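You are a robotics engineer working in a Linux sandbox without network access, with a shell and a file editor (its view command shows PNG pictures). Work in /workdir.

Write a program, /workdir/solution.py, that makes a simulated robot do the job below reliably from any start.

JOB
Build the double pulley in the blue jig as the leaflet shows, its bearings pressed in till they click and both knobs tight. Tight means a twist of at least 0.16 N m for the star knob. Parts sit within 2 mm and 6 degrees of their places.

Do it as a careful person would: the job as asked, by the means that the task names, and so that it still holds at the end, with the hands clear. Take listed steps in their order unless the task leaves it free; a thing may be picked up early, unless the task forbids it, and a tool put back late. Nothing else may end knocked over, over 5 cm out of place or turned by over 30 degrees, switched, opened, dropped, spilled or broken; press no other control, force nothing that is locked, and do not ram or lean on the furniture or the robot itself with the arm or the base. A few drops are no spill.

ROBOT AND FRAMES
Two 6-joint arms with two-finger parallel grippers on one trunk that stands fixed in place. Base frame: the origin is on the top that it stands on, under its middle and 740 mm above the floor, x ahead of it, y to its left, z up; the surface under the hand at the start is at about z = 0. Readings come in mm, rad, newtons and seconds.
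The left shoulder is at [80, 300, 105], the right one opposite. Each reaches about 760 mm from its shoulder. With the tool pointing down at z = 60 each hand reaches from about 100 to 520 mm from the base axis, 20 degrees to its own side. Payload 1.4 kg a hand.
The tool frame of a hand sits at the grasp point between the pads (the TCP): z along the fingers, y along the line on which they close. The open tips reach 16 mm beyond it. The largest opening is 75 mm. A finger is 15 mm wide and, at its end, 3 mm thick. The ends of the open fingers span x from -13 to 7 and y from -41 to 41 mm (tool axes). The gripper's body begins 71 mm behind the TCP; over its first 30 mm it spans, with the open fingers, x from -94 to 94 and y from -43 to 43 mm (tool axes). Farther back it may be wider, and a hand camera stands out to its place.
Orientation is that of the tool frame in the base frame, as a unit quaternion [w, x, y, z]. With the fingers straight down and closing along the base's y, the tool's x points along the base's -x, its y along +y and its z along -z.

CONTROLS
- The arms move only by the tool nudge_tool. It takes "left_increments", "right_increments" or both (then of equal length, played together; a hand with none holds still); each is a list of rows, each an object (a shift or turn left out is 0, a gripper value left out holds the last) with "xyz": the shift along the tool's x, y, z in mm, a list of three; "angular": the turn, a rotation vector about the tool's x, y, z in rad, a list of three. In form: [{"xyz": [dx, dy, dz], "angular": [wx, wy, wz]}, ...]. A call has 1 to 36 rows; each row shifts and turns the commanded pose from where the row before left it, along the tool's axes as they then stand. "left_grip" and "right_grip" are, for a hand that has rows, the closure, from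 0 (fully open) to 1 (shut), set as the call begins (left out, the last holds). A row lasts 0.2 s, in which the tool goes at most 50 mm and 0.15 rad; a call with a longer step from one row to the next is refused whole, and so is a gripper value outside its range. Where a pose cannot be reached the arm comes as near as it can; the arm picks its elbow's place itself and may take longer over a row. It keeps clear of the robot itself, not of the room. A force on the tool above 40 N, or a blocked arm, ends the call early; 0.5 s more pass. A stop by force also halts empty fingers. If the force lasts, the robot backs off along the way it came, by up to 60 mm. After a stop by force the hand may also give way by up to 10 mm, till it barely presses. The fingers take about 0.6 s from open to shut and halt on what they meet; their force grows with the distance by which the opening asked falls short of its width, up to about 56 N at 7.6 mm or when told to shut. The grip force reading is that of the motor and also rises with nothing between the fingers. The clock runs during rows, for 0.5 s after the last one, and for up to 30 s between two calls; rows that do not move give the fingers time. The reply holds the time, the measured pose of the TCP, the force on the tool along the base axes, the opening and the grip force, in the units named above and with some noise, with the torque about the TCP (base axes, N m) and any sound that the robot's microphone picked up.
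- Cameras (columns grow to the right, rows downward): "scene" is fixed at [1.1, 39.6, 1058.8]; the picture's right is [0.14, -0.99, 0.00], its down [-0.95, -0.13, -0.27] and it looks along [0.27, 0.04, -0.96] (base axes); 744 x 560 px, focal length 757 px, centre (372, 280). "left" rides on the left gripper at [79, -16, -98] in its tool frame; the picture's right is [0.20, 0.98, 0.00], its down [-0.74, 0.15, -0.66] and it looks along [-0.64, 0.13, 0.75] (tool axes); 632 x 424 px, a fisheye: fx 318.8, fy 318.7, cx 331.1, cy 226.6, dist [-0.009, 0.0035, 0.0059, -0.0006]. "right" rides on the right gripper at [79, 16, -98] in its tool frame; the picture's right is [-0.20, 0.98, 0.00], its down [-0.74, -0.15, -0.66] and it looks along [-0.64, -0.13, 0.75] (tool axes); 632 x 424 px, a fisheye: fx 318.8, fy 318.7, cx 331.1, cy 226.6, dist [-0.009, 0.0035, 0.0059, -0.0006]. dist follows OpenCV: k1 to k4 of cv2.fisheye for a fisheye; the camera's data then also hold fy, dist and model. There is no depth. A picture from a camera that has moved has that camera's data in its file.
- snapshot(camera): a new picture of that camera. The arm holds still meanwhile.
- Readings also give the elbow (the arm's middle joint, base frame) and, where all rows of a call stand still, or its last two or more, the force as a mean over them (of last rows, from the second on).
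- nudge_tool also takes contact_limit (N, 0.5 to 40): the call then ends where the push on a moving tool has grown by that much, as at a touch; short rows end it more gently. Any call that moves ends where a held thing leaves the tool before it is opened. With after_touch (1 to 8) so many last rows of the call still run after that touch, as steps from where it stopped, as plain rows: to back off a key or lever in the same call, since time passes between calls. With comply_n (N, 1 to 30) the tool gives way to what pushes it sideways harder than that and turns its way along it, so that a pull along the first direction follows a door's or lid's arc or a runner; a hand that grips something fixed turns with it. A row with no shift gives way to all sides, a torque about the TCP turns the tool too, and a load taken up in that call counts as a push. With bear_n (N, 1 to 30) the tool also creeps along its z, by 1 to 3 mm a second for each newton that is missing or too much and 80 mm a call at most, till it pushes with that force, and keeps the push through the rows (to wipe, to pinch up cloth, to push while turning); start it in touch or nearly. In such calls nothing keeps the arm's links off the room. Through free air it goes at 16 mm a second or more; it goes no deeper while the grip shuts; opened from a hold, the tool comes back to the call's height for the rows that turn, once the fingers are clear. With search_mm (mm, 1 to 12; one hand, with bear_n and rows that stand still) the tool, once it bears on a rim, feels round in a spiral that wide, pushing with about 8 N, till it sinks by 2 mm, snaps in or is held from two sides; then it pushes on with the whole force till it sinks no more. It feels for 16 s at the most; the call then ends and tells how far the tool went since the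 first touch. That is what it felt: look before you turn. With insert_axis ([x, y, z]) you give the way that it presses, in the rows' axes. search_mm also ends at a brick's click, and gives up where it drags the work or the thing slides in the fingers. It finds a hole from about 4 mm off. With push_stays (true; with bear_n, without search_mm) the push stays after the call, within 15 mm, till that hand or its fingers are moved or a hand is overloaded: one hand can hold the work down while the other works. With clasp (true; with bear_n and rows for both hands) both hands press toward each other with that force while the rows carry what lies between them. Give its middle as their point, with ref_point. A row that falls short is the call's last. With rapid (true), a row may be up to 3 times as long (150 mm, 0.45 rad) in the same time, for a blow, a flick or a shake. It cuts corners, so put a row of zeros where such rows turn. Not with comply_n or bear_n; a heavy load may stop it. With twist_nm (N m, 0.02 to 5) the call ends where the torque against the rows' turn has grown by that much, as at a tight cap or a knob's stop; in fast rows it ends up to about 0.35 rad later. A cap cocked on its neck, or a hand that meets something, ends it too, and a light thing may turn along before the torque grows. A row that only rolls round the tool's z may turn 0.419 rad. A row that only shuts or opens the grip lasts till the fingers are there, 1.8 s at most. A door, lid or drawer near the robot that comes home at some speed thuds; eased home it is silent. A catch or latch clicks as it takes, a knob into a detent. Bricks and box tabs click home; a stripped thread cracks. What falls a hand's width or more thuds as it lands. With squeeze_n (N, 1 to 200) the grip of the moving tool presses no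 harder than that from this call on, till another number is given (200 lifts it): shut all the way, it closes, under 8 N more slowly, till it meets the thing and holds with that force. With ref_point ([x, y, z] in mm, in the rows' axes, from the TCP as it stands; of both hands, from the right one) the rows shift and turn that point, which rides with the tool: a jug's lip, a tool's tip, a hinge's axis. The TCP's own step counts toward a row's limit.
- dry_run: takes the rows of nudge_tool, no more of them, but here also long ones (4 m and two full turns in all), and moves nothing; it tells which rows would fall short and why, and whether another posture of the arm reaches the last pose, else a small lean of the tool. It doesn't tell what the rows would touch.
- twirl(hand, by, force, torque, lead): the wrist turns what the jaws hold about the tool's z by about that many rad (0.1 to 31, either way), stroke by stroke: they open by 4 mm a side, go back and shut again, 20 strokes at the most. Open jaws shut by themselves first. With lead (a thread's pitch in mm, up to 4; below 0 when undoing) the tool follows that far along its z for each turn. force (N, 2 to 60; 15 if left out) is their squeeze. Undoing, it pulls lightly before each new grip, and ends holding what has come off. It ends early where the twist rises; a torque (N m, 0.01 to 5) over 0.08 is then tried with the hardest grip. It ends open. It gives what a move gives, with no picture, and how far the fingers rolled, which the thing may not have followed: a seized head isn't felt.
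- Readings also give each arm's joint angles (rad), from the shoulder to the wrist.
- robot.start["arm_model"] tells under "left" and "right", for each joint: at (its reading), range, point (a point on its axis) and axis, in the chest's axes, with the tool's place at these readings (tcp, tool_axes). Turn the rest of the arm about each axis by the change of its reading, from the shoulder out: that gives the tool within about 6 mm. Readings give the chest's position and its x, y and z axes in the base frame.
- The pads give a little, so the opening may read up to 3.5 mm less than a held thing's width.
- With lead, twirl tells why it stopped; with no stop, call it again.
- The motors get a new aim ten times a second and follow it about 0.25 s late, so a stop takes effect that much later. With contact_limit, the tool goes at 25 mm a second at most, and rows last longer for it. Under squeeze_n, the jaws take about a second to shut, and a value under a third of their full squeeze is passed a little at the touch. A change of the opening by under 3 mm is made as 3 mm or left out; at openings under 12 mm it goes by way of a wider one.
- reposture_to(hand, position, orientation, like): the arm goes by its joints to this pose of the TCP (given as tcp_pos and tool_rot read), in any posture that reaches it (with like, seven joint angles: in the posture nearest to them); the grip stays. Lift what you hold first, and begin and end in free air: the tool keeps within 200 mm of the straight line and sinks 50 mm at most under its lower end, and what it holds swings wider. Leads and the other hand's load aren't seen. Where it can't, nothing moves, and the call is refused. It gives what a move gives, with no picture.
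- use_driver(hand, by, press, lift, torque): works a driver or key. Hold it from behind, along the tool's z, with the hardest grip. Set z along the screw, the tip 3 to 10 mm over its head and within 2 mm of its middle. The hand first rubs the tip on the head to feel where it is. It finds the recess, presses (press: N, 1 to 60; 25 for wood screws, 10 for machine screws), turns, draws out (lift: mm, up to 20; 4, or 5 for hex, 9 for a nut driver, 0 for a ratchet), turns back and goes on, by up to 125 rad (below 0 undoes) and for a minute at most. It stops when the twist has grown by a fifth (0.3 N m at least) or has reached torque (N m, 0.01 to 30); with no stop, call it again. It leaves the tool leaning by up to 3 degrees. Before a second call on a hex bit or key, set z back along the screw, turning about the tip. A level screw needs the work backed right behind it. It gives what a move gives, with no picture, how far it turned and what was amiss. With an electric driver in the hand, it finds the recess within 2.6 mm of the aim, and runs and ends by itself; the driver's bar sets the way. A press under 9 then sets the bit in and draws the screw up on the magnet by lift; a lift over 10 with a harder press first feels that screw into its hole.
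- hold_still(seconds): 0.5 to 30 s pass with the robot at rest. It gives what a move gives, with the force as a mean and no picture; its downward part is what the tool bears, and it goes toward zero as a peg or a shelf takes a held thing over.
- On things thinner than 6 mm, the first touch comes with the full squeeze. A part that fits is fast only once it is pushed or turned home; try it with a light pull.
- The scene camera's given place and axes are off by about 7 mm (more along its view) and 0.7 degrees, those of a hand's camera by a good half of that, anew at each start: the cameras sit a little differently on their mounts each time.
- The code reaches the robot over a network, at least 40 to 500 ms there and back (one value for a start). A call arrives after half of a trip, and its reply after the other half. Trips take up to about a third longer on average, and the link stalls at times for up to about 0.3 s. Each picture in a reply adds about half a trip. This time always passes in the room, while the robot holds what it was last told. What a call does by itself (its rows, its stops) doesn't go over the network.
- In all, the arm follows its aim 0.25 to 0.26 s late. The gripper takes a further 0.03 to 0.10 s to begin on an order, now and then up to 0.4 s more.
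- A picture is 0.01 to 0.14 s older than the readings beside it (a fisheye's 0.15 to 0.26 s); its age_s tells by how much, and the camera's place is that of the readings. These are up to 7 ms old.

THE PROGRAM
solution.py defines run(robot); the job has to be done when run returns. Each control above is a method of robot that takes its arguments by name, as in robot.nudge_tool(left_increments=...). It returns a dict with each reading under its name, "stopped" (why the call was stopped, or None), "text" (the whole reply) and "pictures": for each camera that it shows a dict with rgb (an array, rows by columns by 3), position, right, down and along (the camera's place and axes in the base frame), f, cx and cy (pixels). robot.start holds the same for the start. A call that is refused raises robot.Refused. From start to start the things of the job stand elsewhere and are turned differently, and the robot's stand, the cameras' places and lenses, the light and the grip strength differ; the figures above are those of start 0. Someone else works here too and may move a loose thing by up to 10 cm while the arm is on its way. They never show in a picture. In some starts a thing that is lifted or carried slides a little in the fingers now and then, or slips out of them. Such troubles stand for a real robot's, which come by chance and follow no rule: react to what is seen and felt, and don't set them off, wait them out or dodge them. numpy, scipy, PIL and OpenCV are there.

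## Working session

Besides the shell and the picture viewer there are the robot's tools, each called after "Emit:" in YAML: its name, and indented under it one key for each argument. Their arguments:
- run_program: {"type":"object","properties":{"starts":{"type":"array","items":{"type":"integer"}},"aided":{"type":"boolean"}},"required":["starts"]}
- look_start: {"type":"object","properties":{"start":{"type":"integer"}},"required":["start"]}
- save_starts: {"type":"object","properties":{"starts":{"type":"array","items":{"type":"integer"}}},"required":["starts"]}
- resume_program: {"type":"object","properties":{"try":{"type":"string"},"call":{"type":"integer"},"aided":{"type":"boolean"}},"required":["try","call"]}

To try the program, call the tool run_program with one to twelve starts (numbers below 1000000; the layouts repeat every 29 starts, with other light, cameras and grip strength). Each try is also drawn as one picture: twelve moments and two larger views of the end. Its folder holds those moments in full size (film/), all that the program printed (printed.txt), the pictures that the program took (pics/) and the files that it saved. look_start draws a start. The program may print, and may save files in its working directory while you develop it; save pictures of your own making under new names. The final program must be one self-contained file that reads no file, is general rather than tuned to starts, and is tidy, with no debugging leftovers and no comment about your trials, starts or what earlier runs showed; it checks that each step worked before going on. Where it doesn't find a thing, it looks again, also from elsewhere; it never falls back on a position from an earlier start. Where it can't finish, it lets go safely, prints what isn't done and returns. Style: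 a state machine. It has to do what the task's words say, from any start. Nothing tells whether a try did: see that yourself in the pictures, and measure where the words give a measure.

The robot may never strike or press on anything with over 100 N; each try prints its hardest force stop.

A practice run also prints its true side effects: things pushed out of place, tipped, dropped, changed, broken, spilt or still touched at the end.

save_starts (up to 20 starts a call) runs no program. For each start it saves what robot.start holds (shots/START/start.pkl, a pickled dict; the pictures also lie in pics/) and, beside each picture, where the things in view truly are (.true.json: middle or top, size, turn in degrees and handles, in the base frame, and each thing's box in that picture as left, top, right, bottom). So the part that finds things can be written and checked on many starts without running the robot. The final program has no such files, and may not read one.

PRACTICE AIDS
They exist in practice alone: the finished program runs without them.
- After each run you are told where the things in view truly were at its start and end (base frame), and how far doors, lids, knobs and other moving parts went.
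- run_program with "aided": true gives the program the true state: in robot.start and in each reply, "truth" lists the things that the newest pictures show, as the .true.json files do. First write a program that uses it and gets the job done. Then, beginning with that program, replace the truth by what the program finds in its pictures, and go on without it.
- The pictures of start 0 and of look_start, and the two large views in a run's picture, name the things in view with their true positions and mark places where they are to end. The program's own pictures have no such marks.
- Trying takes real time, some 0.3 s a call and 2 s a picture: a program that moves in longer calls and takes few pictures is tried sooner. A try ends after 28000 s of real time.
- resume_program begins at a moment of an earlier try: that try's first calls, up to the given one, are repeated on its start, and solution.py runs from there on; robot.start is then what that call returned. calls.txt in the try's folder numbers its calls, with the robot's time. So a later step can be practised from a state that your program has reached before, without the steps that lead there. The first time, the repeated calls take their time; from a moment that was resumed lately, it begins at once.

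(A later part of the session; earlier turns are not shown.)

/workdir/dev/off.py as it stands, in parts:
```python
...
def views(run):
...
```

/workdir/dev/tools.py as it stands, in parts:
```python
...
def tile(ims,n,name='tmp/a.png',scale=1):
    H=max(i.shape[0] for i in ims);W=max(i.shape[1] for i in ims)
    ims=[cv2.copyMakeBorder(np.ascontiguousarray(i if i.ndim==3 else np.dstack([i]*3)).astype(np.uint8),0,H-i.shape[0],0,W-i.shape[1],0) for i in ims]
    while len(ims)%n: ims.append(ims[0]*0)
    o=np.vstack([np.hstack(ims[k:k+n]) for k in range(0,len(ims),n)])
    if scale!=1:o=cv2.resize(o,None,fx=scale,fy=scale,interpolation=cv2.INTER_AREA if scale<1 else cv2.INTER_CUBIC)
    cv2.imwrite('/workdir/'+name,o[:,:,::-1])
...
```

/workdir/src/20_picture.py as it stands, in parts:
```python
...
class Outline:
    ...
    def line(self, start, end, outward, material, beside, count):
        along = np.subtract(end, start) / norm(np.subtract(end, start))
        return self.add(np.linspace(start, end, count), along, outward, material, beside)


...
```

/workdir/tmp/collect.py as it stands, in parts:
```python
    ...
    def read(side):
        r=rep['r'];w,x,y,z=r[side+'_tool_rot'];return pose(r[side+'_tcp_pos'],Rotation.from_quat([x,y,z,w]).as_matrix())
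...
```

```bash
cd /workdir; cat src/10_geometry.py; cat src/20_picture.py; cat src/30_things.py
```

```text
import numpy as np
import cv2
from scipy.spatial.transform import Rotation

# ----------------------------------------------------------------------------
# Poses and kinematics. Lengths are in mm, angles in rad, poses are 4 x 4.
# ----------------------------------------------------------------------------

SIDES = {'left': 1.0, 'right': -1.0}
DOWN = np.diag([-1.0, 1.0, -1.0])
UP = np.array([0.0, 0.0, 1.0])
JOINT_LOW = np.array([-2.5, -1.536, -1.536, -3.1, -1.536, -2.059])
JOINT_HIGH = np.array([2.5, 2.059, 1.483, -0.035, 1.536, 2.059])
LINKS = np.array([[20, 0, 0], [0, 0, 264], [245, 0, 60], [0, 0, -74], [0, 0, 0], [-44, 0, -166.3]])
AXES = (2, 1, 1, 1, 0, 2)


def spin(axis, angle):
    """Rotation matrices about a coordinate axis, for one angle or many."""
    c, s = np.cos(angle), np.sin(angle)
    i, j = (axis + 1) % 3, (axis + 2) % 3
    rot = np.zeros(np.shape(angle) + (3, 3))
    rot[..., axis, axis] = 1.0
    rot[..., i, i] = rot[..., j, j] = c
    rot[..., j, i], rot[..., i, j] = s, -s
    return rot


def from_rotvec(vec):
    return Rotation.from_rotvec(vec).as_matrix()


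def to_rotvec(rot):
    return Rotation.from_matrix(rot).as_rotvec()


def pose(place=(0.0, 0.0, 0.0), rot=np.eye(3)):
    place, rot = np.asarray(place, float), np.asarray(rot, float)
    out = np.zeros(np.broadcast_shapes(place.shape[:-1], rot.shape[:-2]) + (4, 4))
    out[..., :3, :3], out[..., :3, 3], out[..., 3, 3] = rot, place, 1.0
    return out


def flat_pose(x, y, yaw=0.0, z=0.0):
    return pose((x, y, z), spin(2, yaw))


def small_pose(six):
    """The pose for a shift and a rotation vector."""
    return pose(six[:3], from_rotvec(six[3:]))


def shifted(frame, by):
    return pose(frame[..., :3, 3] + by, frame[..., :3, :3])


def inverse(frame):
    return np.linalg.inv(frame)


def apply(frame, points):
    """Points in a frame (or in each of many frames), in its parent's axes."""
    place = frame[:3, 3] if frame.ndim == 2 else frame[..., None, :3, 3]
    return np.asarray(points, float) @ np.swapaxes(frame[..., :3, :3], -1, -2) + place


def yaw_of(frame):
    return np.arctan2(frame[1, 0], frame[0, 0])


def tool_rot(yaw, pitch=0.0):
    """Fingers down, closing level; pitch leans them away from the camera."""
    return spin(2, yaw) @ spin(1, -np.asarray(pitch)) @ DOWN


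def wrap(angle, period=2 * np.pi):
    return (angle + period / 2) % period - period / 2


def norm(vec):
    return np.linalg.norm(vec, axis=-1)


def ramp(x, low, high):
    return np.clip((x - low) / (high - low), 0.0, 1.0)


def shoulder(side):
    return np.array([60.0, 300.0 * SIDES[side], 105.0])


def chain(side, joints):
    """The joints' places and axes, and the tool's pose, by the arm's drawing."""
    joints = np.asarray(joints, float)
    place, rot = shoulder(side) + 0 * joints[..., :3], np.eye(3)
    places, axes = [], []
    for k, axis in enumerate(AXES):
        rot = rot @ spin(axis, joints[..., k])
        places.append(place)
        axes.append(rot[..., axis])
        place = place + rot @ LINKS[k]
    return np.stack(places, -2), np.stack(axes, -2), pose(place, rot @ DOWN)


def forward(side, joints):
    return chain(side, joints)[2]


def backward(side, tool):
    """The joint angles for tool poses; NaN where the arm is too short."""
    rot = tool[..., :3, :3] @ DOWN
    wrist = tool[..., :3, 3] - rot @ LINKS[5] - shoulder(side)
    swing = np.arctan2(wrist[..., 1], wrist[..., 0])
    rest = spin(2, -swing) @ rot
    lean = np.arcsin(np.clip(-rest[..., 1, 2], -1, 1))
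    slope = np.arctan2(rest[..., 0, 2], rest[..., 2, 2])
    roll = np.arctan2(rest[..., 1, 0], rest[..., 1, 1])
    out = np.hypot(wrist[..., 0], wrist[..., 1]) - 20 + 74 * np.sin(slope)
    high = wrist[..., 2] + 74 * np.cos(slope)
    upper, lower, span = 264.0, np.hypot(245, 60), np.hypot(out, high)
    cosine = (upper ** 2 + span ** 2 - lower ** 2) / (2 * upper * span)
    lift = np.arctan2(out, high) - np.arccos(np.where(np.abs(cosine) < 1, cosine, np.nan))
    fore = np.arctan2(60, 245) - np.arctan2(high - upper * np.cos(lift), out - upper * np.sin(lift))
    return np.stack([swing, lift, fore - lift, slope - fore, lean, roll], -1)


def joint_room(joints):
    """How far the joints are from their ends; below 0 out of reach."""
    room = np.minimum(joints - JOINT_LOW, JOINT_HIGH - joints)
    room[..., 2] = np.minimum(room[..., 2], joints[..., 2] + 1.1)
    return np.nan_to_num(room.min(-1), nan=-1.0)


def gravity_torques(side, joints):
    """Roughly what the arm's weight puts on each joint, in N m."""
    places, axes, tool = chain(side, joints)
    at = [places[..., k, :] for k in range(6)]
    masses = ((1.2, (at[1] + at[2]) / 2, 1), (1.0, (at[2] + at[3]) / 2, 2), (0.45, at[3], 2),
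              (0.4, at[4], 3), (0.8, at[5] + 60 * tool[..., :3, 2], 5))
    torques = np.zeros(np.shape(joints))
    for mass, centre, last in masses:
        torque = (np.cross(centre[..., None, :] - places, -9.81e-3 * mass * UP) * axes).sum(-1)
        torques[..., :last + 1] += torque[..., :last + 1]
    return torques


def least_squares(residuals, guess, rounds=6, robust=None):
    """Gauss-Newton; with robust, residuals far over that size count little."""
    x = np.array(guess, float)
    for _ in range(rounds):
        now = residuals(x)
        slopes = np.stack([(residuals(x + step) - now) / 1e-4 for step in 1e-4 * np.eye(len(x))], 1)
        weights = 1 / (1 + (now / robust) ** 2) if robust is not None else np.ones(len(now))
        weighted = slopes * weights[:, None]
        x = x - np.linalg.solve(weighted.T @ slopes + 1e-9 * np.eye(len(x)), weighted.T @ now)
    return x


# ----------------------------------------------------------------------------
# Pictures: lens, colours, and fitting outlines to edges.
# ----------------------------------------------------------------------------

class Colours:
    """How much each of some white-balanced pixels looks like each material, from 0 to 1."""

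    def __init__(self, rgb):
        lifted = rgb + 0.06
        self.value = rgb.mean(-1) / 0.89
        self.red = np.log(lifted[..., 0] / lifted[..., 1])
        self.blue = np.log(lifted[..., 2] / lifted[..., 1])

    def __getitem__(self, names):
        return np.max([getattr(self, 'is_' + name)() for name in names.split()], 0)

    def is_any(self):
        return np.ones_like(self.value)

    def is_table(self):
        green = -(self.red + self.blue) / 2
        return (ramp(green, 0.07, 0.12) * ramp(-self.red, 0.02, 0.09) * ramp(-self.blue, -0.03, 0.03)
                * ramp(-green, -0.45, -0.35) * ramp(self.value, 0.25, 0.38))

    def is_jig(self):
        return ramp(self.blue, 0.12, 0.22) * ramp(self.blue - self.red, 0.3, 0.45)

    def is_paint(self):
        return ramp(self.red, 0.35, 0.55) * ramp(self.blue + 0.2 * self.red, -0.15, 0.0)

    def is_seal(self):
        return (ramp(self.red, 0.22, 0.4) * ramp(-self.blue - 0.25 * self.red, 0.0, 0.12)
                * ramp(self.blue + 1.3 * self.red, -0.1, 0.1))

    def is_brass(self):
        return ramp(-self.blue - 1.3 * np.maximum(self.red, 0.1), 0.12, 0.3) * ramp(self.red, -0.08, 0.04)

    def is_wood(self):
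        return ramp(self.red, 0.06, 0.14) * ramp(-self.blue, 0.1, 0.2) * ramp(-self.red, -0.6, -0.5)

    def is_grey(self):
        green = -(self.red + self.blue) / 2
        return (ramp(-green, -0.11, -0.05) * ramp(-self.red, -0.2, -0.12) * ramp(self.blue, -0.2, -0.12)
                * ramp(self.red - self.blue, -0.42, -0.3))

    def is_black(self):
        return np.maximum(self.is_grey() * ramp(-self.value, -0.85, -0.65),
                          ramp(-self.value, -0.3, -0.2) * ramp(self.blue, -0.4, -0.25) * ramp(-self.red, -0.4, -0.25))

    def is_white(self):
        return self.is_grey() * ramp(self.value, 0.75, 1.0)

    def is_steel(self):
        return self.is_grey() * ramp(self.value, 0.3, 0.42)


class Picture:
    """A camera's picture, white-balanced on the green table, with the camera's pose."""

    def __init__(self, data):
        self.focal = np.array([data['f'], data.get('fy', data['f'])])
        self.centre = np.array([data['cx'], data['cy']])
        self.dist = data.get('dist') if data.get('model') == 'fisheye' else None
        axes = np.array([data['right'], data['down'], data['along']], float).T
        self.pose = pose(data['position'], Rotation.from_matrix(axes).as_matrix())
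        self.raw = np.asarray(data['rgb'], np.uint8)
        sparse = self.raw[::3, ::3].astype(np.float32)
        green = (sparse[..., 1] > 1.1 * sparse[..., 0]) & (sparse[..., 1] > 1.03 * sparse[..., 2]) & (sparse[..., 1] > 45)
        table = np.median(sparse[green], 0) if green.sum() > 200 else np.array([96, 120, 103])
        self.gain = (np.array([0.8, 1.0, 0.86]) / table).astype(np.float32)
        self.hidden = np.zeros(self.raw.shape[:2], np.uint8)
        self.joints = None

    def bend(self, angle):
        square = angle * angle
        k = self.dist
        return 1 + square * (k[0] + square * (k[1] + square * (k[2] + square * k[3])))

    def project(self, points, camera=None):
        """The pixels of points in the base frame."""
        camera = self.pose if camera is None else camera
        local = (np.asarray(points, float) - camera[:3, 3]) @ camera[:3, :3]
        return self.project_local(local)

    def project_local(self, local):
        if self.dist is None:
            return local[..., :2] / np.maximum(local[..., 2:], 1e-3) * self.focal + self.centre
        radius = norm(local[..., :2]) + 1e-9
        angle = np.arctan2(radius, local[..., 2])
        return local[..., :2] * (angle * self.bend(np.minimum(angle, 1.4)) / radius)[..., None] * self.focal + self.centre

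    def rays(self, pixels):
        """The directions in which pixels look, in the camera's axes."""
        flat = (np.asarray(pixels, float) - self.centre) / self.focal
        radius = norm(flat) + 1e-9
        angle = np.arctan(radius)
        if self.dist is not None:
            for _ in range(5):
                angle = radius / self.bend(angle)
        return np.concatenate([flat * (np.sin(angle) / radius)[..., None], np.cos(angle)[..., None]], -1)

    def on_level(self, pixels, height):
        """Where pixels' rays meet the level of this height."""
        rays = self.rays(pixels) @ self.pose[:3, :3].T
        return self.pose[:3, 3] + rays * (height - self.pose[2, 3]) / np.minimum(rays[..., 2:], -1e-3)

    def sample(self, image, pixels):
        grid = np.asarray(pixels, np.float32)
        count = grid[..., 0].size
        padded = np.zeros((-(-count // 512) * 512 + 512, 2), np.float32)
        padded[:count] = grid.reshape(-1, 2)
        values = cv2.remap(image, padded.reshape(-1, 512, 2), None, cv2.INTER_LINEAR, borderValue=0)
        return values.reshape((len(padded),) + image.shape[2:])[:count].reshape(grid.shape[:-1] + image.shape[2:])

    def rgb(self, blur=0.0):
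        image = self.raw.astype(np.float32) * self.gain
        return cv2.GaussianBlur(image, (0, 0), blur) if blur else image

    def open_view(self):
        """1 where the picture shows the room, 0 at its border, the lens's rim and the fingers."""
        view = 1.0 - self.hidden.astype(np.float32)
        view[[0, 1, -2, -1]] = view[:, [0, 1, -2, -1]] = 0
        if self.dist is not None:
            rows, columns = np.indices(view.shape)
            view[np.hypot(columns - self.centre[0], rows - self.centre[1]) > 338] = 0
        return view


class Outline:
    """Points on a thing's edges, each with its outward direction and the materials at both sides."""

    def __init__(self):
        self.points, self.along, self.outward = np.zeros((3, 0, 3))
        self.sides = np.zeros(0, object)

    def add(self, points, along, outward, inside, outside, keep=slice(None)):
        points = np.asarray(points, float)
        self.points = np.vstack([self.points, points[keep]])
        self.along = np.vstack([self.along, np.broadcast_to(along, points.shape)[keep]])
        self.outward = np.vstack([self.outward, np.broadcast_to(outward, points.shape)[keep]])
        self.sides = np.concatenate([self.sides, [inside + '|' + outside] * len(points[keep])])
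        return self

    def circle(self, radius, height, material, beside, hole=False, keep=None, count=48, centre=(0, 0)):
        """The rim of a disc or of a hole; keep chooses among its outward directions."""
        out = ring(1.0, 0.0, count)
        chosen = slice(None) if keep is None else keep(out)
        return self.add(radius * out + [*centre, height], np.cross(UP, out), -out if hole else out,
                        material, beside, chosen)

    def line(self, start, end, outward, material, beside, count):
        along = np.subtract(end, start) / norm(np.subtract(end, start))
        return self.add(np.linspace(start, end, count), along, outward, material, beside)


def ring(radius, height, count=24):
    angles = (np.arange(count) + 0.5) * 2 * np.pi / count
    return np.stack([radius * np.cos(angles), radius * np.sin(angles), np.full(count, float(height))], 1)


def find_edges(picture, image, view, outline, local, reach, gap):
    """For an outline at a pose in the camera's frame: the nearest fitting edges, their normals, and which were found."""
    pixels = picture.project_local(apply(local, outline.points))
    along = picture.project_local(apply(local, outline.points + 0.1 * outline.along)) - pixels
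    outward = picture.project_local(apply(local, outline.points + 0.1 * outline.outward)) - pixels
    along /= norm(along)[:, None] + 1e-12
    normals = along[:, ::-1] * [1, -1]
    normals *= np.where((normals * outward).sum(1) < 0, -1, 1)[:, None]
    pad = int(2 * gap)
    steps = np.arange(-int(2 * reach) - pad - 1, int(2 * reach) + pad + 2) / 2
    line = pixels[:, None] + normals[:, None] * steps[None, :, None]
    profile = np.mean([picture.sample(image, line + k * along[:, None]) for k in (-1.5, -0.5, 0.5, 1.5)], 0)
    shown = picture.sample(view, line) > 0.99
    colours = Colours(profile)
    contrast = np.zeros(profile.shape[:2])
    for sides in set(outline.sides):
        inside, outside = sides.split('|')
        rows = outline.sides == sides
        before, after = colours[inside][rows], colours[outside][rows]
        fit = np.roll(before, pad, 1) * np.roll(after, -pad, 1)
        if outside == 'any':
            fit = np.roll(before, pad, 1) * (1 - 0.9 * np.roll(before, -pad, 1))
        contrast[rows] = fit
    contrast *= np.roll(shown, pad, 1) & np.roll(shown, -pad, 1)
    contrast[:, :pad + 1] = contrast[:, -pad - 1:] = 0
    step = np.roll(profile, -pad, 1) - np.roll(profile, pad, 1)
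    slope = np.roll(profile, -1, 1) - np.roll(profile, 1, 1)
    strength = np.maximum((slope * step).sum(-1) / (norm(step) + 1e-6), 0)
    score = contrast * strength * np.exp(-0.5 * (steps / (1.2 * reach)) ** 2)
    best = np.clip(score.argmax(1), 3, len(steps) - 4)
    rows = np.arange(len(best))
    found = (contrast[rows, best] > 0.2) & (strength[rows, best] > 0.012)
    near = strength[rows[:, None], best[:, None] + np.arange(-3, 4)] ** 3 + 1e-15
    offsets = steps[best] + 0.5 * (near @ np.arange(-3, 4)) / near.sum(1)
    return pixels + normals * offsets[:, None], normals, found, shown[:, len(steps) // 2]


class Fit:
    """An outline fitted to a picture. place(x) is its pose in the camera's frame; x stays near 0 by spread."""

    def __init__(self, picture, outline, place, spread, reaches, gap=2.0):
        image, view = picture.rgb(), picture.open_view()
        spread = np.asarray(spread, float)
        self.x = np.zeros(len(spread))
        for reach in reaches:
            edges, normals, found, shown = find_edges(picture, image, view, outline, place(self.x), reach, gap)
            noise = max(0.4, reach / 6)

            def residuals(x):
                pixels = picture.project_local(apply(place(x), outline.points[found]))
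                misses = ((pixels - edges[found]) * normals[found]).sum(1)
                return np.concatenate([misses / noise, 2 * x / spread])

            robust = np.concatenate([np.full(found.sum(), 1.2), np.full(len(spread), 6.0)])
            self.x = least_squares(residuals, self.x, 4, robust)
        self.local = place(self.x)
        self.pose = picture.pose @ self.local
        self.misses = ((picture.project_local(apply(self.local, outline.points)) - edges) * normals).sum(1)
        self.good = found & (np.abs(self.misses) < 1.0)
        self.share = self.good.sum() / max(shown.sum(), 0.5 * len(shown))
        self.edges, self.outline = edges, outline


# ----------------------------------------------------------------------------
# The jig.
# ----------------------------------------------------------------------------

JIG_HALF = np.array([42.0, 101.0])
JIG_TOP = 8.0
JIG_CORNERS = np.array([[x * JIG_HALF[0], y * JIG_HALF[1], JIG_TOP] for x, y in ((1, 1), (-1, 1), (-1, -1), (1, -1))])


def jig_outline(eye):
    """The jig's silhouette as seen from a point in its frame, side after side."""
    outline = Outline()
    for start, end in zip(JIG_CORNERS, np.roll(JIG_CORNERS, -1, 0)):
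        along = (end - start) / norm(end - start)
        outward = np.cross(along, UP)
        drop = JIG_TOP * UP * ((eye - start) @ outward > 0)
        outline.line(start + 4 * along - drop, end - 4 * along - drop, outward, 'jig', 'table', 24)
    return outline


def fit_jig(picture, jig, shift, turn, reaches):
    """The jig in a picture, if it may be so far off its pose; turns are about the picture's nearest point."""
    for stage in (reaches[:-2], reaches[-2:]):
        outline = jig_outline(apply(inverse(jig), picture.pose[:3, 3]))
        start = inverse(picture.pose) @ jig
        fit = Fit(picture, outline, lambda x: start @ small_pose(x), [shift] * 3 + [turn] * 3, stage, 2.5)
        jig = fit.pose
    fit.sides = fit.good.reshape(4, 24).sum(1)
    return fit
```

```bash
cd /workdir; cat dev/rec.py dev/off.py dev/tools.py; cat tmp/collect.py
```

```text
# development only: records every call
import pickle as _pk, time as _tm, traceback as _tb
class Recorder:
    def __init__(s,robot):
        s._r=robot;s.Refused=robot.Refused;s.start=robot.start;s.log=[];s.notes=open('notes.txt','w');s.n=0;s.truth=None
        s._add('start',{},robot.start)
    def _add(s,name,kw,r):
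        r2={k:v for k,v in r.items() if k!='pictures'};r2['pictures']={}
        for c,p in r['pictures'].items():
            r2['pictures'][c]={k:v for k,v in p.items() if k!='rgb'};r2['pictures'][c]['png']=cv2.imencode('.png',p['rgb'],[cv2.IMWRITE_PNG_COMPRESSION,1])[1]
        if r.get('truth'): s.truth=r['truth']
        s.log.append(dict(n=s.n,name=name,kw=kw,reply=r2,tags={}))
    def tag(s,**kw): s.log[-1]['tags'].update(kw)
    def note(s,*a):
        with np.printoptions(precision=2,suppress=True,linewidth=200): print(f'[{s.n}]',*a,file=s.notes,flush=True)
    def __getattr__(s,name):
        f=getattr(s._r,name)
        def call(**kw):
            s.n+=1
            try: r=f(**kw)
            except s.Refused as e: s.note('REFUSED',name,e);raise
            s._add(name,kw,r)
            extra=[l for l in r['text'].split('\n') if not l.startswith(('t:','left_','right_','chest','taken')) and 'joints allow' not in l]
            if extra or r['stopped']: s.note('  robot:',name,r['stopped'],' | '.join(extra))
            return r
        return call
    def save(s): _pk.dump(s.log,open('log.pkl','wb'))
REC=None
def note(*a):
    if REC: REC.note(*a)
def tag(**kw):
    if REC: REC.tag(**kw)
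def watchdog(seconds):
    import threading,os,signal
    def late(*a): raise TimeoutError('watchdog')
    try: signal.signal(signal.SIGALRM,late);signal.alarm(int(seconds))
    except Exception: pass
    t=threading.Timer(seconds+60,lambda:os._exit(3));t.daemon=True;t.start()
exec(open('/workdir/dev/tools.py').read())
exec(src())
def note(*a): pass
def tag(**k): pass
def readpose(r,side):
    w,x,y,z=r[side+'_tool_rot'];return pose(r[side+'_tcp_pos'],Rotation.from_quat([x,y,z,w]).as_matrix())
def views(run):
    L=load(run);st=L[0]['reply'];out=[];last=st;prev=st
    mount={s:inverse(readpose(st,s))@Picture(getpic(L[0],s)).pose for s in SIDES}
    for e in L[1:]:
        if e['name']!='snapshot': last=e['reply'];continue
        s=e['kw']['camera']
        if s=='scene': continue
        p=Picture(getpic(e));p.side=s;p.tags=e['tags'];p.n=e['n'];p.rep=last;p.read=p.pose.copy();p.mount=mount[s];p.truth=e['reply'].get('truth')
        p.joints=backward(s,p.pose@inverse(mount[s]));out.append(p)
    return out,st
def drawfit(p,f,s=1,box=None):
    o=cv2.resize(np.clip(p.rgb()*150,0,255).astype(np.uint8),None,fx=s,fy=s,interpolation=cv2.INTER_CUBIC)
    px=p.project_local(apply(f.local,f.outline.points))
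    for u,g in zip(px,f.good): cv2.circle(o,tuple(int(a) for a in ((u+.5)*s-.5)*16),16,(255,255,0) if g else (255,0,255),-1,cv2.LINE_AA,4)
    if box:
        c=px.mean(0);h=int(max(np.ptp(px,axis=0))/2+box)*s;c=(c*s).astype(int);o=cv2.copyMakeBorder(o,h,h,h,h,0)
        c=np.clip(c,0,[o.shape[1]-2*h,o.shape[0]-2*h]);o=o[c[1]:c[1]+2*h,c[0]:c[0]+2*h]
    return o
import pickle,numpy as np,cv2,json,glob,sys
np.set_printoptions(suppress=True,precision=2,linewidth=170)
def tile(ims,n,name='tmp/a.png',scale=1):
    H=max(i.shape[0] for i in ims);W=max(i.shape[1] for i in ims)
    ims=[cv2.copyMakeBorder(np.ascontiguousarray(i if i.ndim==3 else np.dstack([i]*3)).astype(np.uint8),0,H-i.shape[0],0,W-i.shape[1],0) for i in ims]
    while len(ims)%n: ims.append(ims[0]*0)
    o=np.vstack([np.hstack(ims[k:k+n]) for k in range(0,len(ims),n)])
    if scale!=1:o=cv2.resize(o,None,fx=scale,fy=scale,interpolation=cv2.INTER_AREA if scale<1 else cv2.INTER_CUBIC)
    cv2.imwrite('/workdir/'+name,o[:,:,::-1])
def shots(run):
    L=pickle.load(open(f'/workdir/runs/{run}/log.pkl','rb'));out=[];last=None
    for e in L:
        if e[0]=='nudge':last=e[-1]
        if e[0]=='snap' and e[1]!='scene': out.append(dict(side=e[1],pic=e[-1]['pictures'][e[1]],rep=last,truth=e[-1].get('truth')))
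    return out
def gn(res,x,groups=None,it=12,scale=.3,eps=1e-4):
    x=np.array(x,float)
    for _ in range(it):
        r=res(x);Jm=np.zeros((len(r),len(x)))
        for j in range(len(x)):
            d=np.zeros(len(x));d[j]=eps;Jm[:,j]=(res(x+d)-r)/eps
        w=1/(1+(r/scale)**2)
        H=Jm.T@(Jm*w[:,None]);x=x-np.linalg.solve(H+1e-9*np.eye(len(x)),Jm.T@(w*r))
    return x,res(x),np.sqrt(np.diag(np.linalg.inv(H+1e-9*np.eye(len(x)))))
def load(run):
    L=pickle.load(open(f'/workdir/runs/{run}/log.pkl','rb'))
    return L
def getpic(e,cam=None):
    P=e['reply']['pictures'];cam=cam or list(P)[0];p=dict(P[cam]);p['rgb']=cv2.imdecode(p.pop('png'),1);return p
def src(*names):
    return ''.join(open(f).read() for f in sorted(glob.glob('/workdir/src/*.py')) if not names or any(n in f for n in names))
def run(robot):
    global REC
    robot=REC=Recorder(robot);rep={'r':robot.start}
    def read(side):
        r=rep['r'];w,x,y,z=r[side+'_tool_rot'];return pose(r[side+'_tcp_pos'],Rotation.from_quat([x,y,z,w]).as_matrix())
    def go(side,T,grip=None):
        a0=backward(side,read(side));a1=backward(side,T)
        n=int(np.ceil(max(np.abs(a1-a0).max()/.11,norm(T[:3,3]-read(side)[:3,3])/35,norm(to_rotvec(read(side)[:3,:3].T@T[:3,:3]))/.1)))+2
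        t=np.r_[0,np.cumsum(np.r_[np.ones(n-2),.5,.2])];t/=t[-1]
        P=forward(side,a0+t[:,None]*(a1-a0));D=inverse(P[:-1])@P[1:]
        rows=[{'xyz':d[:3,3].tolist(),'angular':to_rotvec(d[:3,:3]).tolist()} for d in D]+[{}]
        for k in range(0,len(rows),36):
            kw={side+'_increments':rows[k:k+36]}
            if grip is not None: kw[side+'_grip']=grip
            rep['r']=robot.nudge_tool(**kw)
    def snap(side,**t): robot.snapshot(camera=side);tag(**t)
    def along(side,swing,r,z,roll,pitch):
        return pose(shoulder(side)*[1,1,0]+[r*np.cos(swing),r*np.sin(swing),z],tool_rot(swing+roll,pitch))
    things=[t for t in robot.start['truth'] if t['name'] in ('side plate','axle bolt','flanged bush','pulley wheel','spacer','washer','ball bearing','star knob')]
    rng=np.random.default_rng(int(things[0]['centre'][0]))
    c=robot.start['pictures']['scene'];im=c['rgb'].astype(float)
    m=((im[...,2]>1.7*im[...,0])&(im[...,2]>1.4*im[...,1])).astype(np.uint8)
    n,l,st,ce=cv2.connectedComponentsWithStats(m);u,v=ce[1+np.argmax(st[1:,4])]
    d=c['along']+c['right']*(u-c['cx'])/c['f']+c['down']*(v-c['cy'])/c['f']
    J=c['position']+d*(8-c['position'][2])/d[2];note('jig',J)
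    for side,s in SIDES.items():
        for sw,r,z,roll,p in ((.6,230,165,0,0),(0,230,165,0,0),(-.6,230,165,0,0),(-.9,260,160,-.8,0),(-.5,330,140,-1.7,0),(.4,330,140,1.4,0),(.3,340,150,0,.1),(-.3,340,150,0,.1)):
            T=along(side,s*sw,r,z,s*roll,p)
            if joint_room(backward(side,T))>.02: go(side,T);snap(side,what='survey')
        k=0
        while k<9:
            yaw=rng.uniform(-2.4,2.4);pit=rng.uniform(-.1,.35);z=rng.uniform(100,170)
            ahead=(z+98)*np.tan(.35+pit)-79
            T=pose(np.array([J[0],J[1],z])+spin(2,yaw)@[-ahead*.8+rng.uniform(-20,20),rng.uniform(-20,20),0],tool_rot(yaw,pit))
            if joint_room(backward(side,T))<.04 or T[0,3]>390: continue
            go(side,T);snap(side,what='jig');k+=1
        for t in sorted(things,key=lambda t:np.arctan2(t['centre'][1]-300*s,t['centre'][0]-60)*s):
            X=np.array(t['centre'])
            if X[1]*s<-30 or np.hypot(*X[:2])<170 or np.hypot(X[0]-60,X[1]-300*s)<200: continue
            for k in range(200):
                sw=np.arctan2(X[1]-300*s,X[0]-60);yaw=sw+rng.uniform(-1.4,1.4)*(.4 if X[0]>410 else 1);pit=rng.uniform(0,.25) if X[0]<410 else .3
                T=pose(np.array([X[0],X[1],88])+spin(2,yaw)@[-10-70*pit,0,0],tool_rot(yaw,pit))
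                if joint_room(backward(side,T))>.04: go(side,T);snap(side,what='part',thing=t);break
        go(side,along(side,s*.35,230,165,0,0))
        for g in (.3,.6,.85,0): go(side,read(side),g);snap(side,what='fingers')
    robot.snapshot(camera='scene')
    robot.save()
```

View /workdir/start0/pics/000_scene.png

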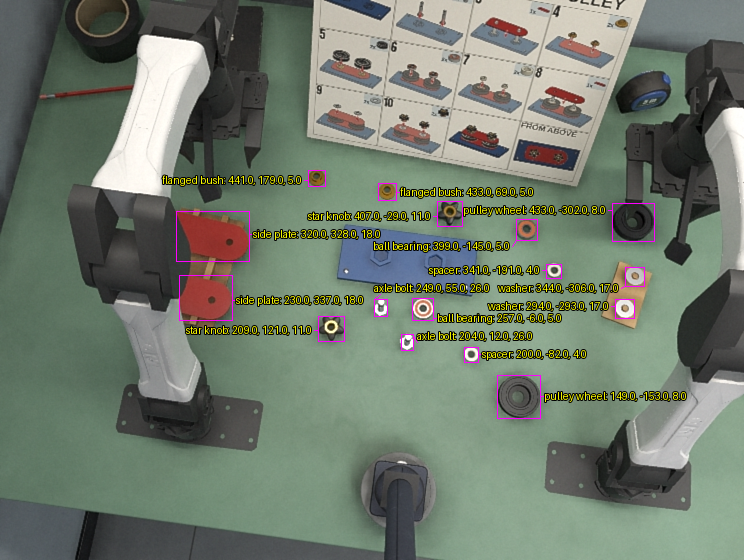

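```bash
cd /workdir; cat > tmp/v.py <<'E'
exec(open('/workdir/dev/off.py').read())
V,st=views('005_start4')
print([(p.side[0],p.tags['what']) for p in V])
tile([p.raw for p in V if p.tags['what']=='survey' and p.side=='left'][:8]+[p.raw for p in V if p.tags['what']=='jig' and p.side=='left'][:4],3)
E
python tmp/v.py; cat tmp/ba2.py; cat tmp/ft.py; cat tmp/lf.py
```

```text
[('l', 'survey'), ('l', 'survey'), ('l', 'survey'), ('l', 'survey'), ('l', 'survey'), ('l', 'survey'), ('l', 'survey'), ('l', 'survey'), ('l', 'jig'), ('l', 'jig'), ('l', 'jig'), ('l', 'jig'), ('l', 'jig'), ('l', 'jig'), ('l', 'jig'), ('l', 'jig'), ('l', 'jig'), ('l', 'part'), ('l', 'part'), ('l', 'part'), ('l', 'part'), ('l', 'part'), ('l', 'fingers'), ('l', 'fingers'), ('l', 'fingers'), ('l', 'fingers'), ('r', 'survey'), ('r', 'survey'), ('r', 'survey'), ('r', 'survey'), ('r', 'survey'), ('r', 'survey'), ('r', 'survey'), ('r', 'survey'), ('r', 'jig'), ('r', 'jig'), ('r', 'jig'), ('r', 'jig'), ('r', 'jig'), ('r', 'jig'), ('r', 'jig'), ('r', 'jig'), ('r', 'jig'), ('r', 'part'), ('r', 'part'), ('r', 'part'), ('r', 'part'), ('r', 'part'), ('r', 'part'), ('r', 'part'), ('r', 'part'), ('r', 'part'), ('r', 'part'), ('r', 'fingers'), ('r', 'fingers'), ('r', 'fingers'), ('r', 'fingers')]
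exec(open('/workdir/dev/ba.py').read())
from scipy.sparse import lil_matrix
run=sys.argv[1];J=np.array([float(sys.argv[2]),float(sys.argv[3]),0]);RJ=rz(np.pi/2+float(sys.argv[4]))
S=shots(run);D=[];dims=np.array([202,84,8.])
def blobs(rgb,kind):
    f=rgb.astype(np.float32);r,g,b=f[...,0],f[...,1],f[...,2]
    m=(r>1.45*g)&(g>1.15*b)&(r>70) if kind=='ball bearing' else None
    n,l,st,ce=cv2.connectedComponentsWithStats(m.astype(np.uint8))
    out=[]
    for i in range(1,n):
        if st[i,4]<80:continue
        cs,h=cv2.findContours((l==i).astype(np.uint8),cv2.RETR_CCOMP,cv2.CHAIN_APPROX_NONE)
        if len(cs)<2 or max(len(c) for c in cs[1:])<12: continue
        ys,xs=np.nonzero(l==i);out.append(np.stack([xs,ys],1).astype(float))
    return out
for i,s in enumerate(S):
    if i%38<4: continue
    pic=s['pic'];im=pic['rgb'].astype(np.float32);lens=Lens(pic);p,R=campose(pic)
    pl,Rl=RJ.T@(p-J),RJ.T@R
    p1,R1,P,q,n,g,r=fitcam(im,lens,pl,Rl,dims)
    cnt=[g[a:b].sum() for a,b in ((0,12),(12,24),(24,48),(48,72))]
    if min(cnt)<4 or r.std()>1.2: print('skip',i,cnt,r.std());continue
    lm=[]
    for px in blobs(pic['rgb'],'ball bearing'):
        d=lens.ray(px)@R1.T;k=(10-p1[2])/d[:,2];X=p1+d*k[:,None];w=k**2/np.abs(d[:,2]);c=(X*w[:,None]).sum(0)/w.sum()
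        for t in s['truth']:
            if t['name']=='ball bearing' and np.linalg.norm((RJ@c+J)[:2]-t['centre'][:2])<30: lm.append((np.array(t['centre'][:2]+[10.]),lens.px((c-p1)@R1)))
    D.append(dict(i=i,lens=lens,p=p1,R=R1,P=P[g],q=q[g],n=n[g],lm=lm,s=s))
def res(x):
    o=[];Jx=np.array([x[3],x[4],0]);Rx=rz(np.pi/2+x[5])
    for k,d in enumerate(D):
        y=x[7+6*k:13+6*k];p=d['p']+y[:3];R=rv(y[3:])@d['R']
        o.append(((d['lens'].px((d['P']*x[:3]/dims-p)@R)-d['q'])*d['n']).sum(1)-x[6])
        for X,u in d['lm']: o.append(.3*(d['lens'].px((Rx.T@(X-Jx)-p)@R)-u))
    return np.concatenate(o)
x=np.r_[dims,J[:2],float(sys.argv[4]),0,np.zeros(6*len(D))]
sp=lil_matrix((len(res(x)),len(x)));a=0;sp[:,:7]=1
for k,d in enumerate(D):
    m=len(d['P'])+2*len(d['lm']);sp[a:a+m,7+6*k:13+6*k]=1;a+=m
x,rr,sd=gn(res,x,it=6);print(sd[:7]*.15)
print(len(D),x[:7],rr.std(),np.median(np.abs(rr)))
Jx=np.array([x[3],x[4],0]);Rx=rz(np.pi/2+x[5]);out=[]
for k,d in enumerate(D):
    y=x[7+6*k:13+6*k];p=Jx+Rx@(d['p']+y[:3]);R=Rx@rv(y[3:])@d['R']
    out.append(dict(i=d['i'],p=p,R=R,s=d['s']))
pickle.dump((x[:7],out),open(f'tmp/ba_{run}.pkl','wb'))
exec(open('/workdir/dev/ba.py').read())
# silhouette of finger tips in the start pictures
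def contour(rgb,guess):
    g=rgb.astype(np.float32)[...,1];x0,y0=guess[0]-40,guess[1]-28
    w=cv2.resize(g[y0:y0+70,x0:x0+80],None,fx=8,fy=8,interpolation=cv2.INTER_CUBIC)
    lo=np.percentile(w,8);hi=np.percentile(w,55)
    m=(w<(lo+hi)/2).astype(np.uint8);n,l,st,ce=cv2.connectedComponentsWithStats(m);m=l==1+np.argmax(st[1:,4])
    ys,xs=np.nonzero(m);top=ys.min()
    k=ys<top+12;u=xs[k].mean();col=m[:,int(u)];v=np.argmax(col)
    return np.array([(u+.5)/8-.5+x0,(v)/8-.5+y0]),hi/lo,m.mean()
G={'left':[(238,171),(428,203)],'right':[(244,205),(424,174)]}
for sd in G:
    out=[]
    for i in range(40):
        s=pickle.load(open(f'shots/{i}/start.pkl','rb'));pic=s['pictures'][sd];lens=Lens(pic);p,R=campose(pic)
        tR=qmat(s[sd+'_tool_rot']);p=tR.T@(p-s[sd+'_tcp_pos']);R=tR.T@R
        r=[contour(pic['rgb'],g) for g in G[sd]]
        if min(a[1] for a in r)<2 or max(a[2] for a in r)>.36: continue
        d=lens.ray(np.array([a[0] for a in r]))@R.T
        w=s[sd+'_gripper_width']+2
        A=np.c_[-d[0],d[1]];k,res,*_=np.linalg.lstsq(A,[0,w,0],rcond=None);m=p+(k[0]*d[0]+k[1]*d[1])/2
        out.append(np.r_[i,r[0][0],r[1][0],m,np.sqrt(res),p])
    out=np.array(out);print(sd,len(out));print(out[:12]);print(np.median(out,0),out.std(0))
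exec(open('/workdir/dev/ba.py').read())
from scipy.optimize import minimize
def proj(c,P):
    d=P-c['position'];return np.stack([c['cx']+c['f']*(d@c['right'])/(d@c['along']),c['cy']+c['f']*(d@c['down'])/(d@c['along'])],-1)
def corners(x):
    R=rz(x[2]/200);t=x[5]/200
    return np.array([[x[0],x[1],0]+R@[v*np.cos(t),u,v*np.sin(t)] for u,v in ((-x[3]/2,0),(x[3]/2,0),(x[3]/2,x[4]),(-x[3]/2,x[4]))])
for i in (1,3,4,6,10,11,15,22,24,26,27,28,32,33,35,39,2):
    s=pickle.load(open(f'shots/{i}/start.pkl','rb'));c=s['pictures']['scene'];f=c['rgb'].astype(np.float32)+2
    m=(f[...,1]>1.12*f[...,0])&(f[...,1]>1.03*f[...,2])&(f[...,1]>50);t=np.median(f[m],0)
    g=f/t*[.8,1,.86]
    white=(g[...,0]>.95*g[...,1])&(g[...,2]<.97*g[...,0])&(g[...,1]>.9)&(g[...,2]>.8*g[...,0])
    bg=((g[...,1]>1.12*g[...,0])|(g[...,2]>1.08*g[...,0]))&(g[...,1]>.4)&(g[...,1]<1.3)
    w=cv2.morphologyEx(white.astype(np.uint8),cv2.MORPH_CLOSE,np.ones((15,15)))
    sc=w.astype(np.float32)*1.-(bg&(w==0))*1.
    def cost(x):
        M=np.zeros(sc.shape,np.uint8);cv2.fillPoly(M,[(proj(c,corners(x))*16).astype(np.int32)],255,cv2.LINE_AA,4);return -(M*sc).sum()/255
    best=None
    for y0 in (-60,60,170):
        x=np.array([490,y0,0 if i!=2 else -140,400,290,170.])
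        for k in range(3): r=minimize(cost,x,method='Nelder-Mead',options=dict(initial_simplex=np.vstack([x,x+np.eye(6)*25]),maxfev=350));x=r.x
        if best is None or r.fun<best.fun:best=r
    x=best.x
    im=c['rgb'].astype(float);m=((im[...,2]>1.5*im[...,0])&(im[...,2]>1.25*im[...,1])).astype(np.uint8)
    n,l,st,ce=cv2.connectedComponentsWithStats(m);u,v=ce[1+np.argmax(st[1:,4])]
    d=c['along']+c['right']*(u-c['cx'])/c['f']+c['down']*(v-c['cy'])/c['f'];J=c['position']+d*(8-c['position'][2])/d[2]
    print(i,x[:2]-J[:2],np.degrees(x[2]/200).round(),x[3:5],np.degrees(x[5]/200).round(),'jig',J[:2].round())
```

View /workdir/tmp/a.png

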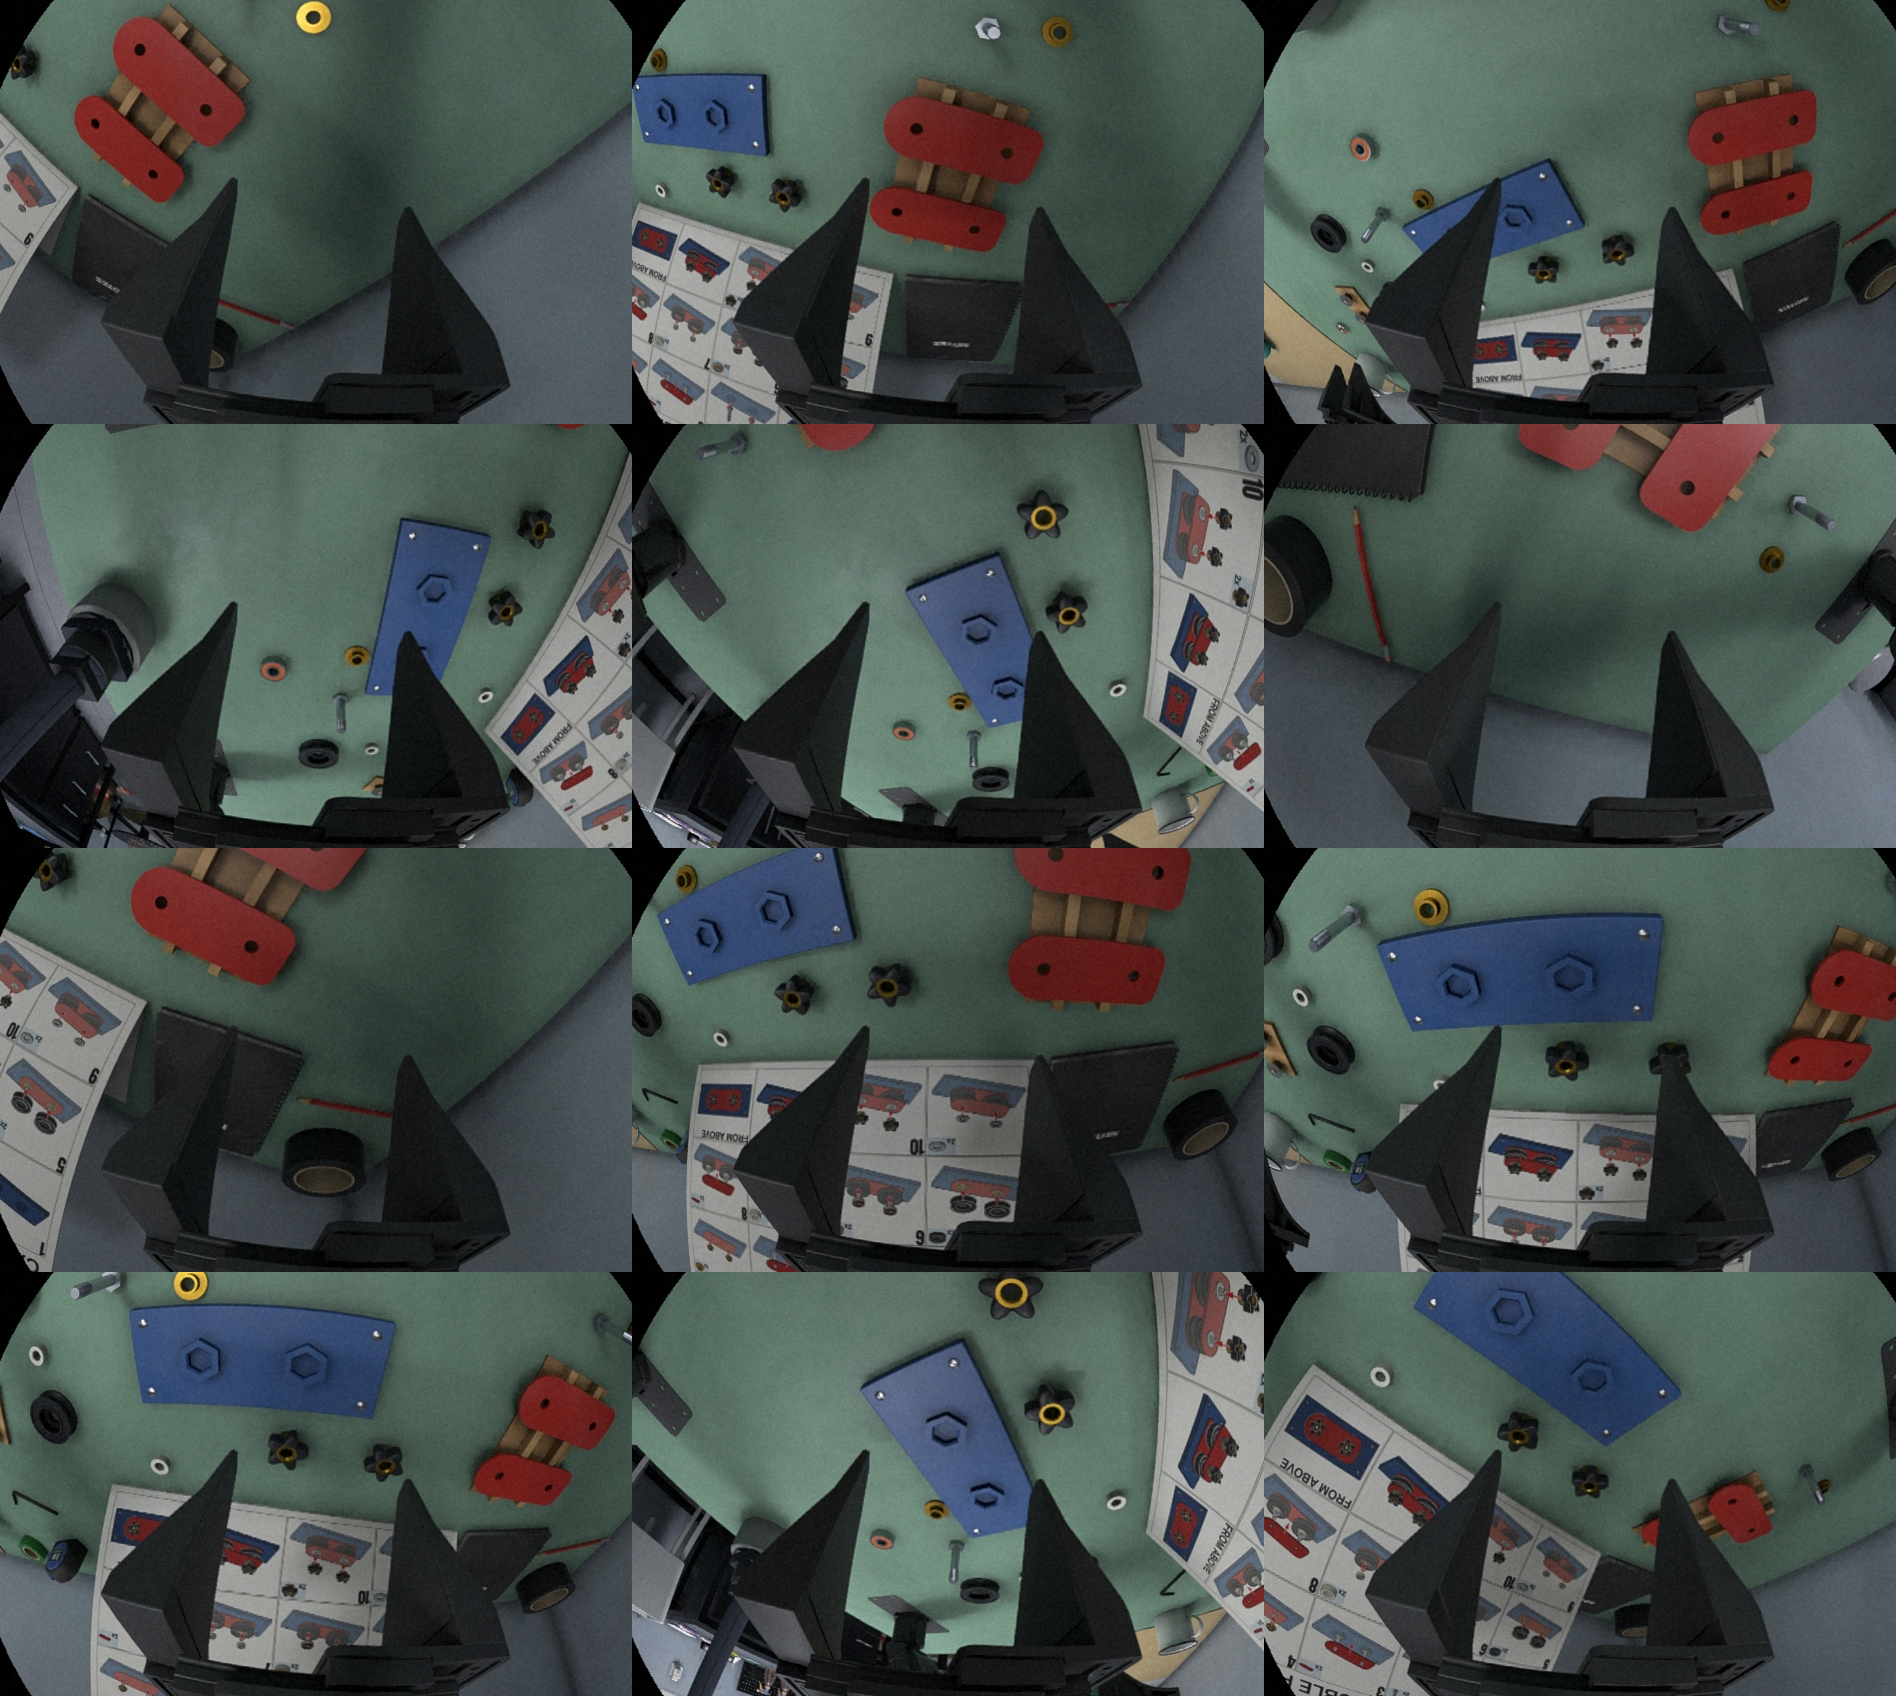

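```bash
cd /workdir; cat > tmp/v.py <<'E'
exec(open('/workdir/dev/off.py').read())
V,st=views('005_start13')
F=[p for p in V if p.tags['what']=='fingers']
print([(p.side,p.rep[p.side+'_gripper_width']) for p in F])
def g(p):
    o=(np.clip(p.rgb(.6)/1.3,0,1)**.5*255).astype(np.uint8)[140:,60:580]
    o=cv2.resize(o,None,fx=1.8,fy=1.8,interpolation=cv2.INTER_CUBIC)
    for x in range(100,580,50): cv2.putText(o,str(x),(int((x-60)*1.8),12),0,.4,(255,255,0));cv2.line(o,(int((x-60)*1.8),0),(int((x-60)*1.8),6),(255,255,0))
    for y in range(150,424,50): cv2.putText(o,str(y),(8,int((y-140)*1.8)),0,.4,(255,255,0));cv2.line(o,(0,int((y-140)*1.8)),(6,int((y-140)*1.8)),(255,255,0))
    return o
tile([g(F[i]) for i in (3,7,1,5,2,6)],2)
E
python tmp/v.py
```

```text
[('left', 53.0), ('left', 30.0), ('left', 11.1), ('left', 74.8), ('right', 53.0), ('right', 30.0), ('right', 11.1), ('right', 75.0)]
```

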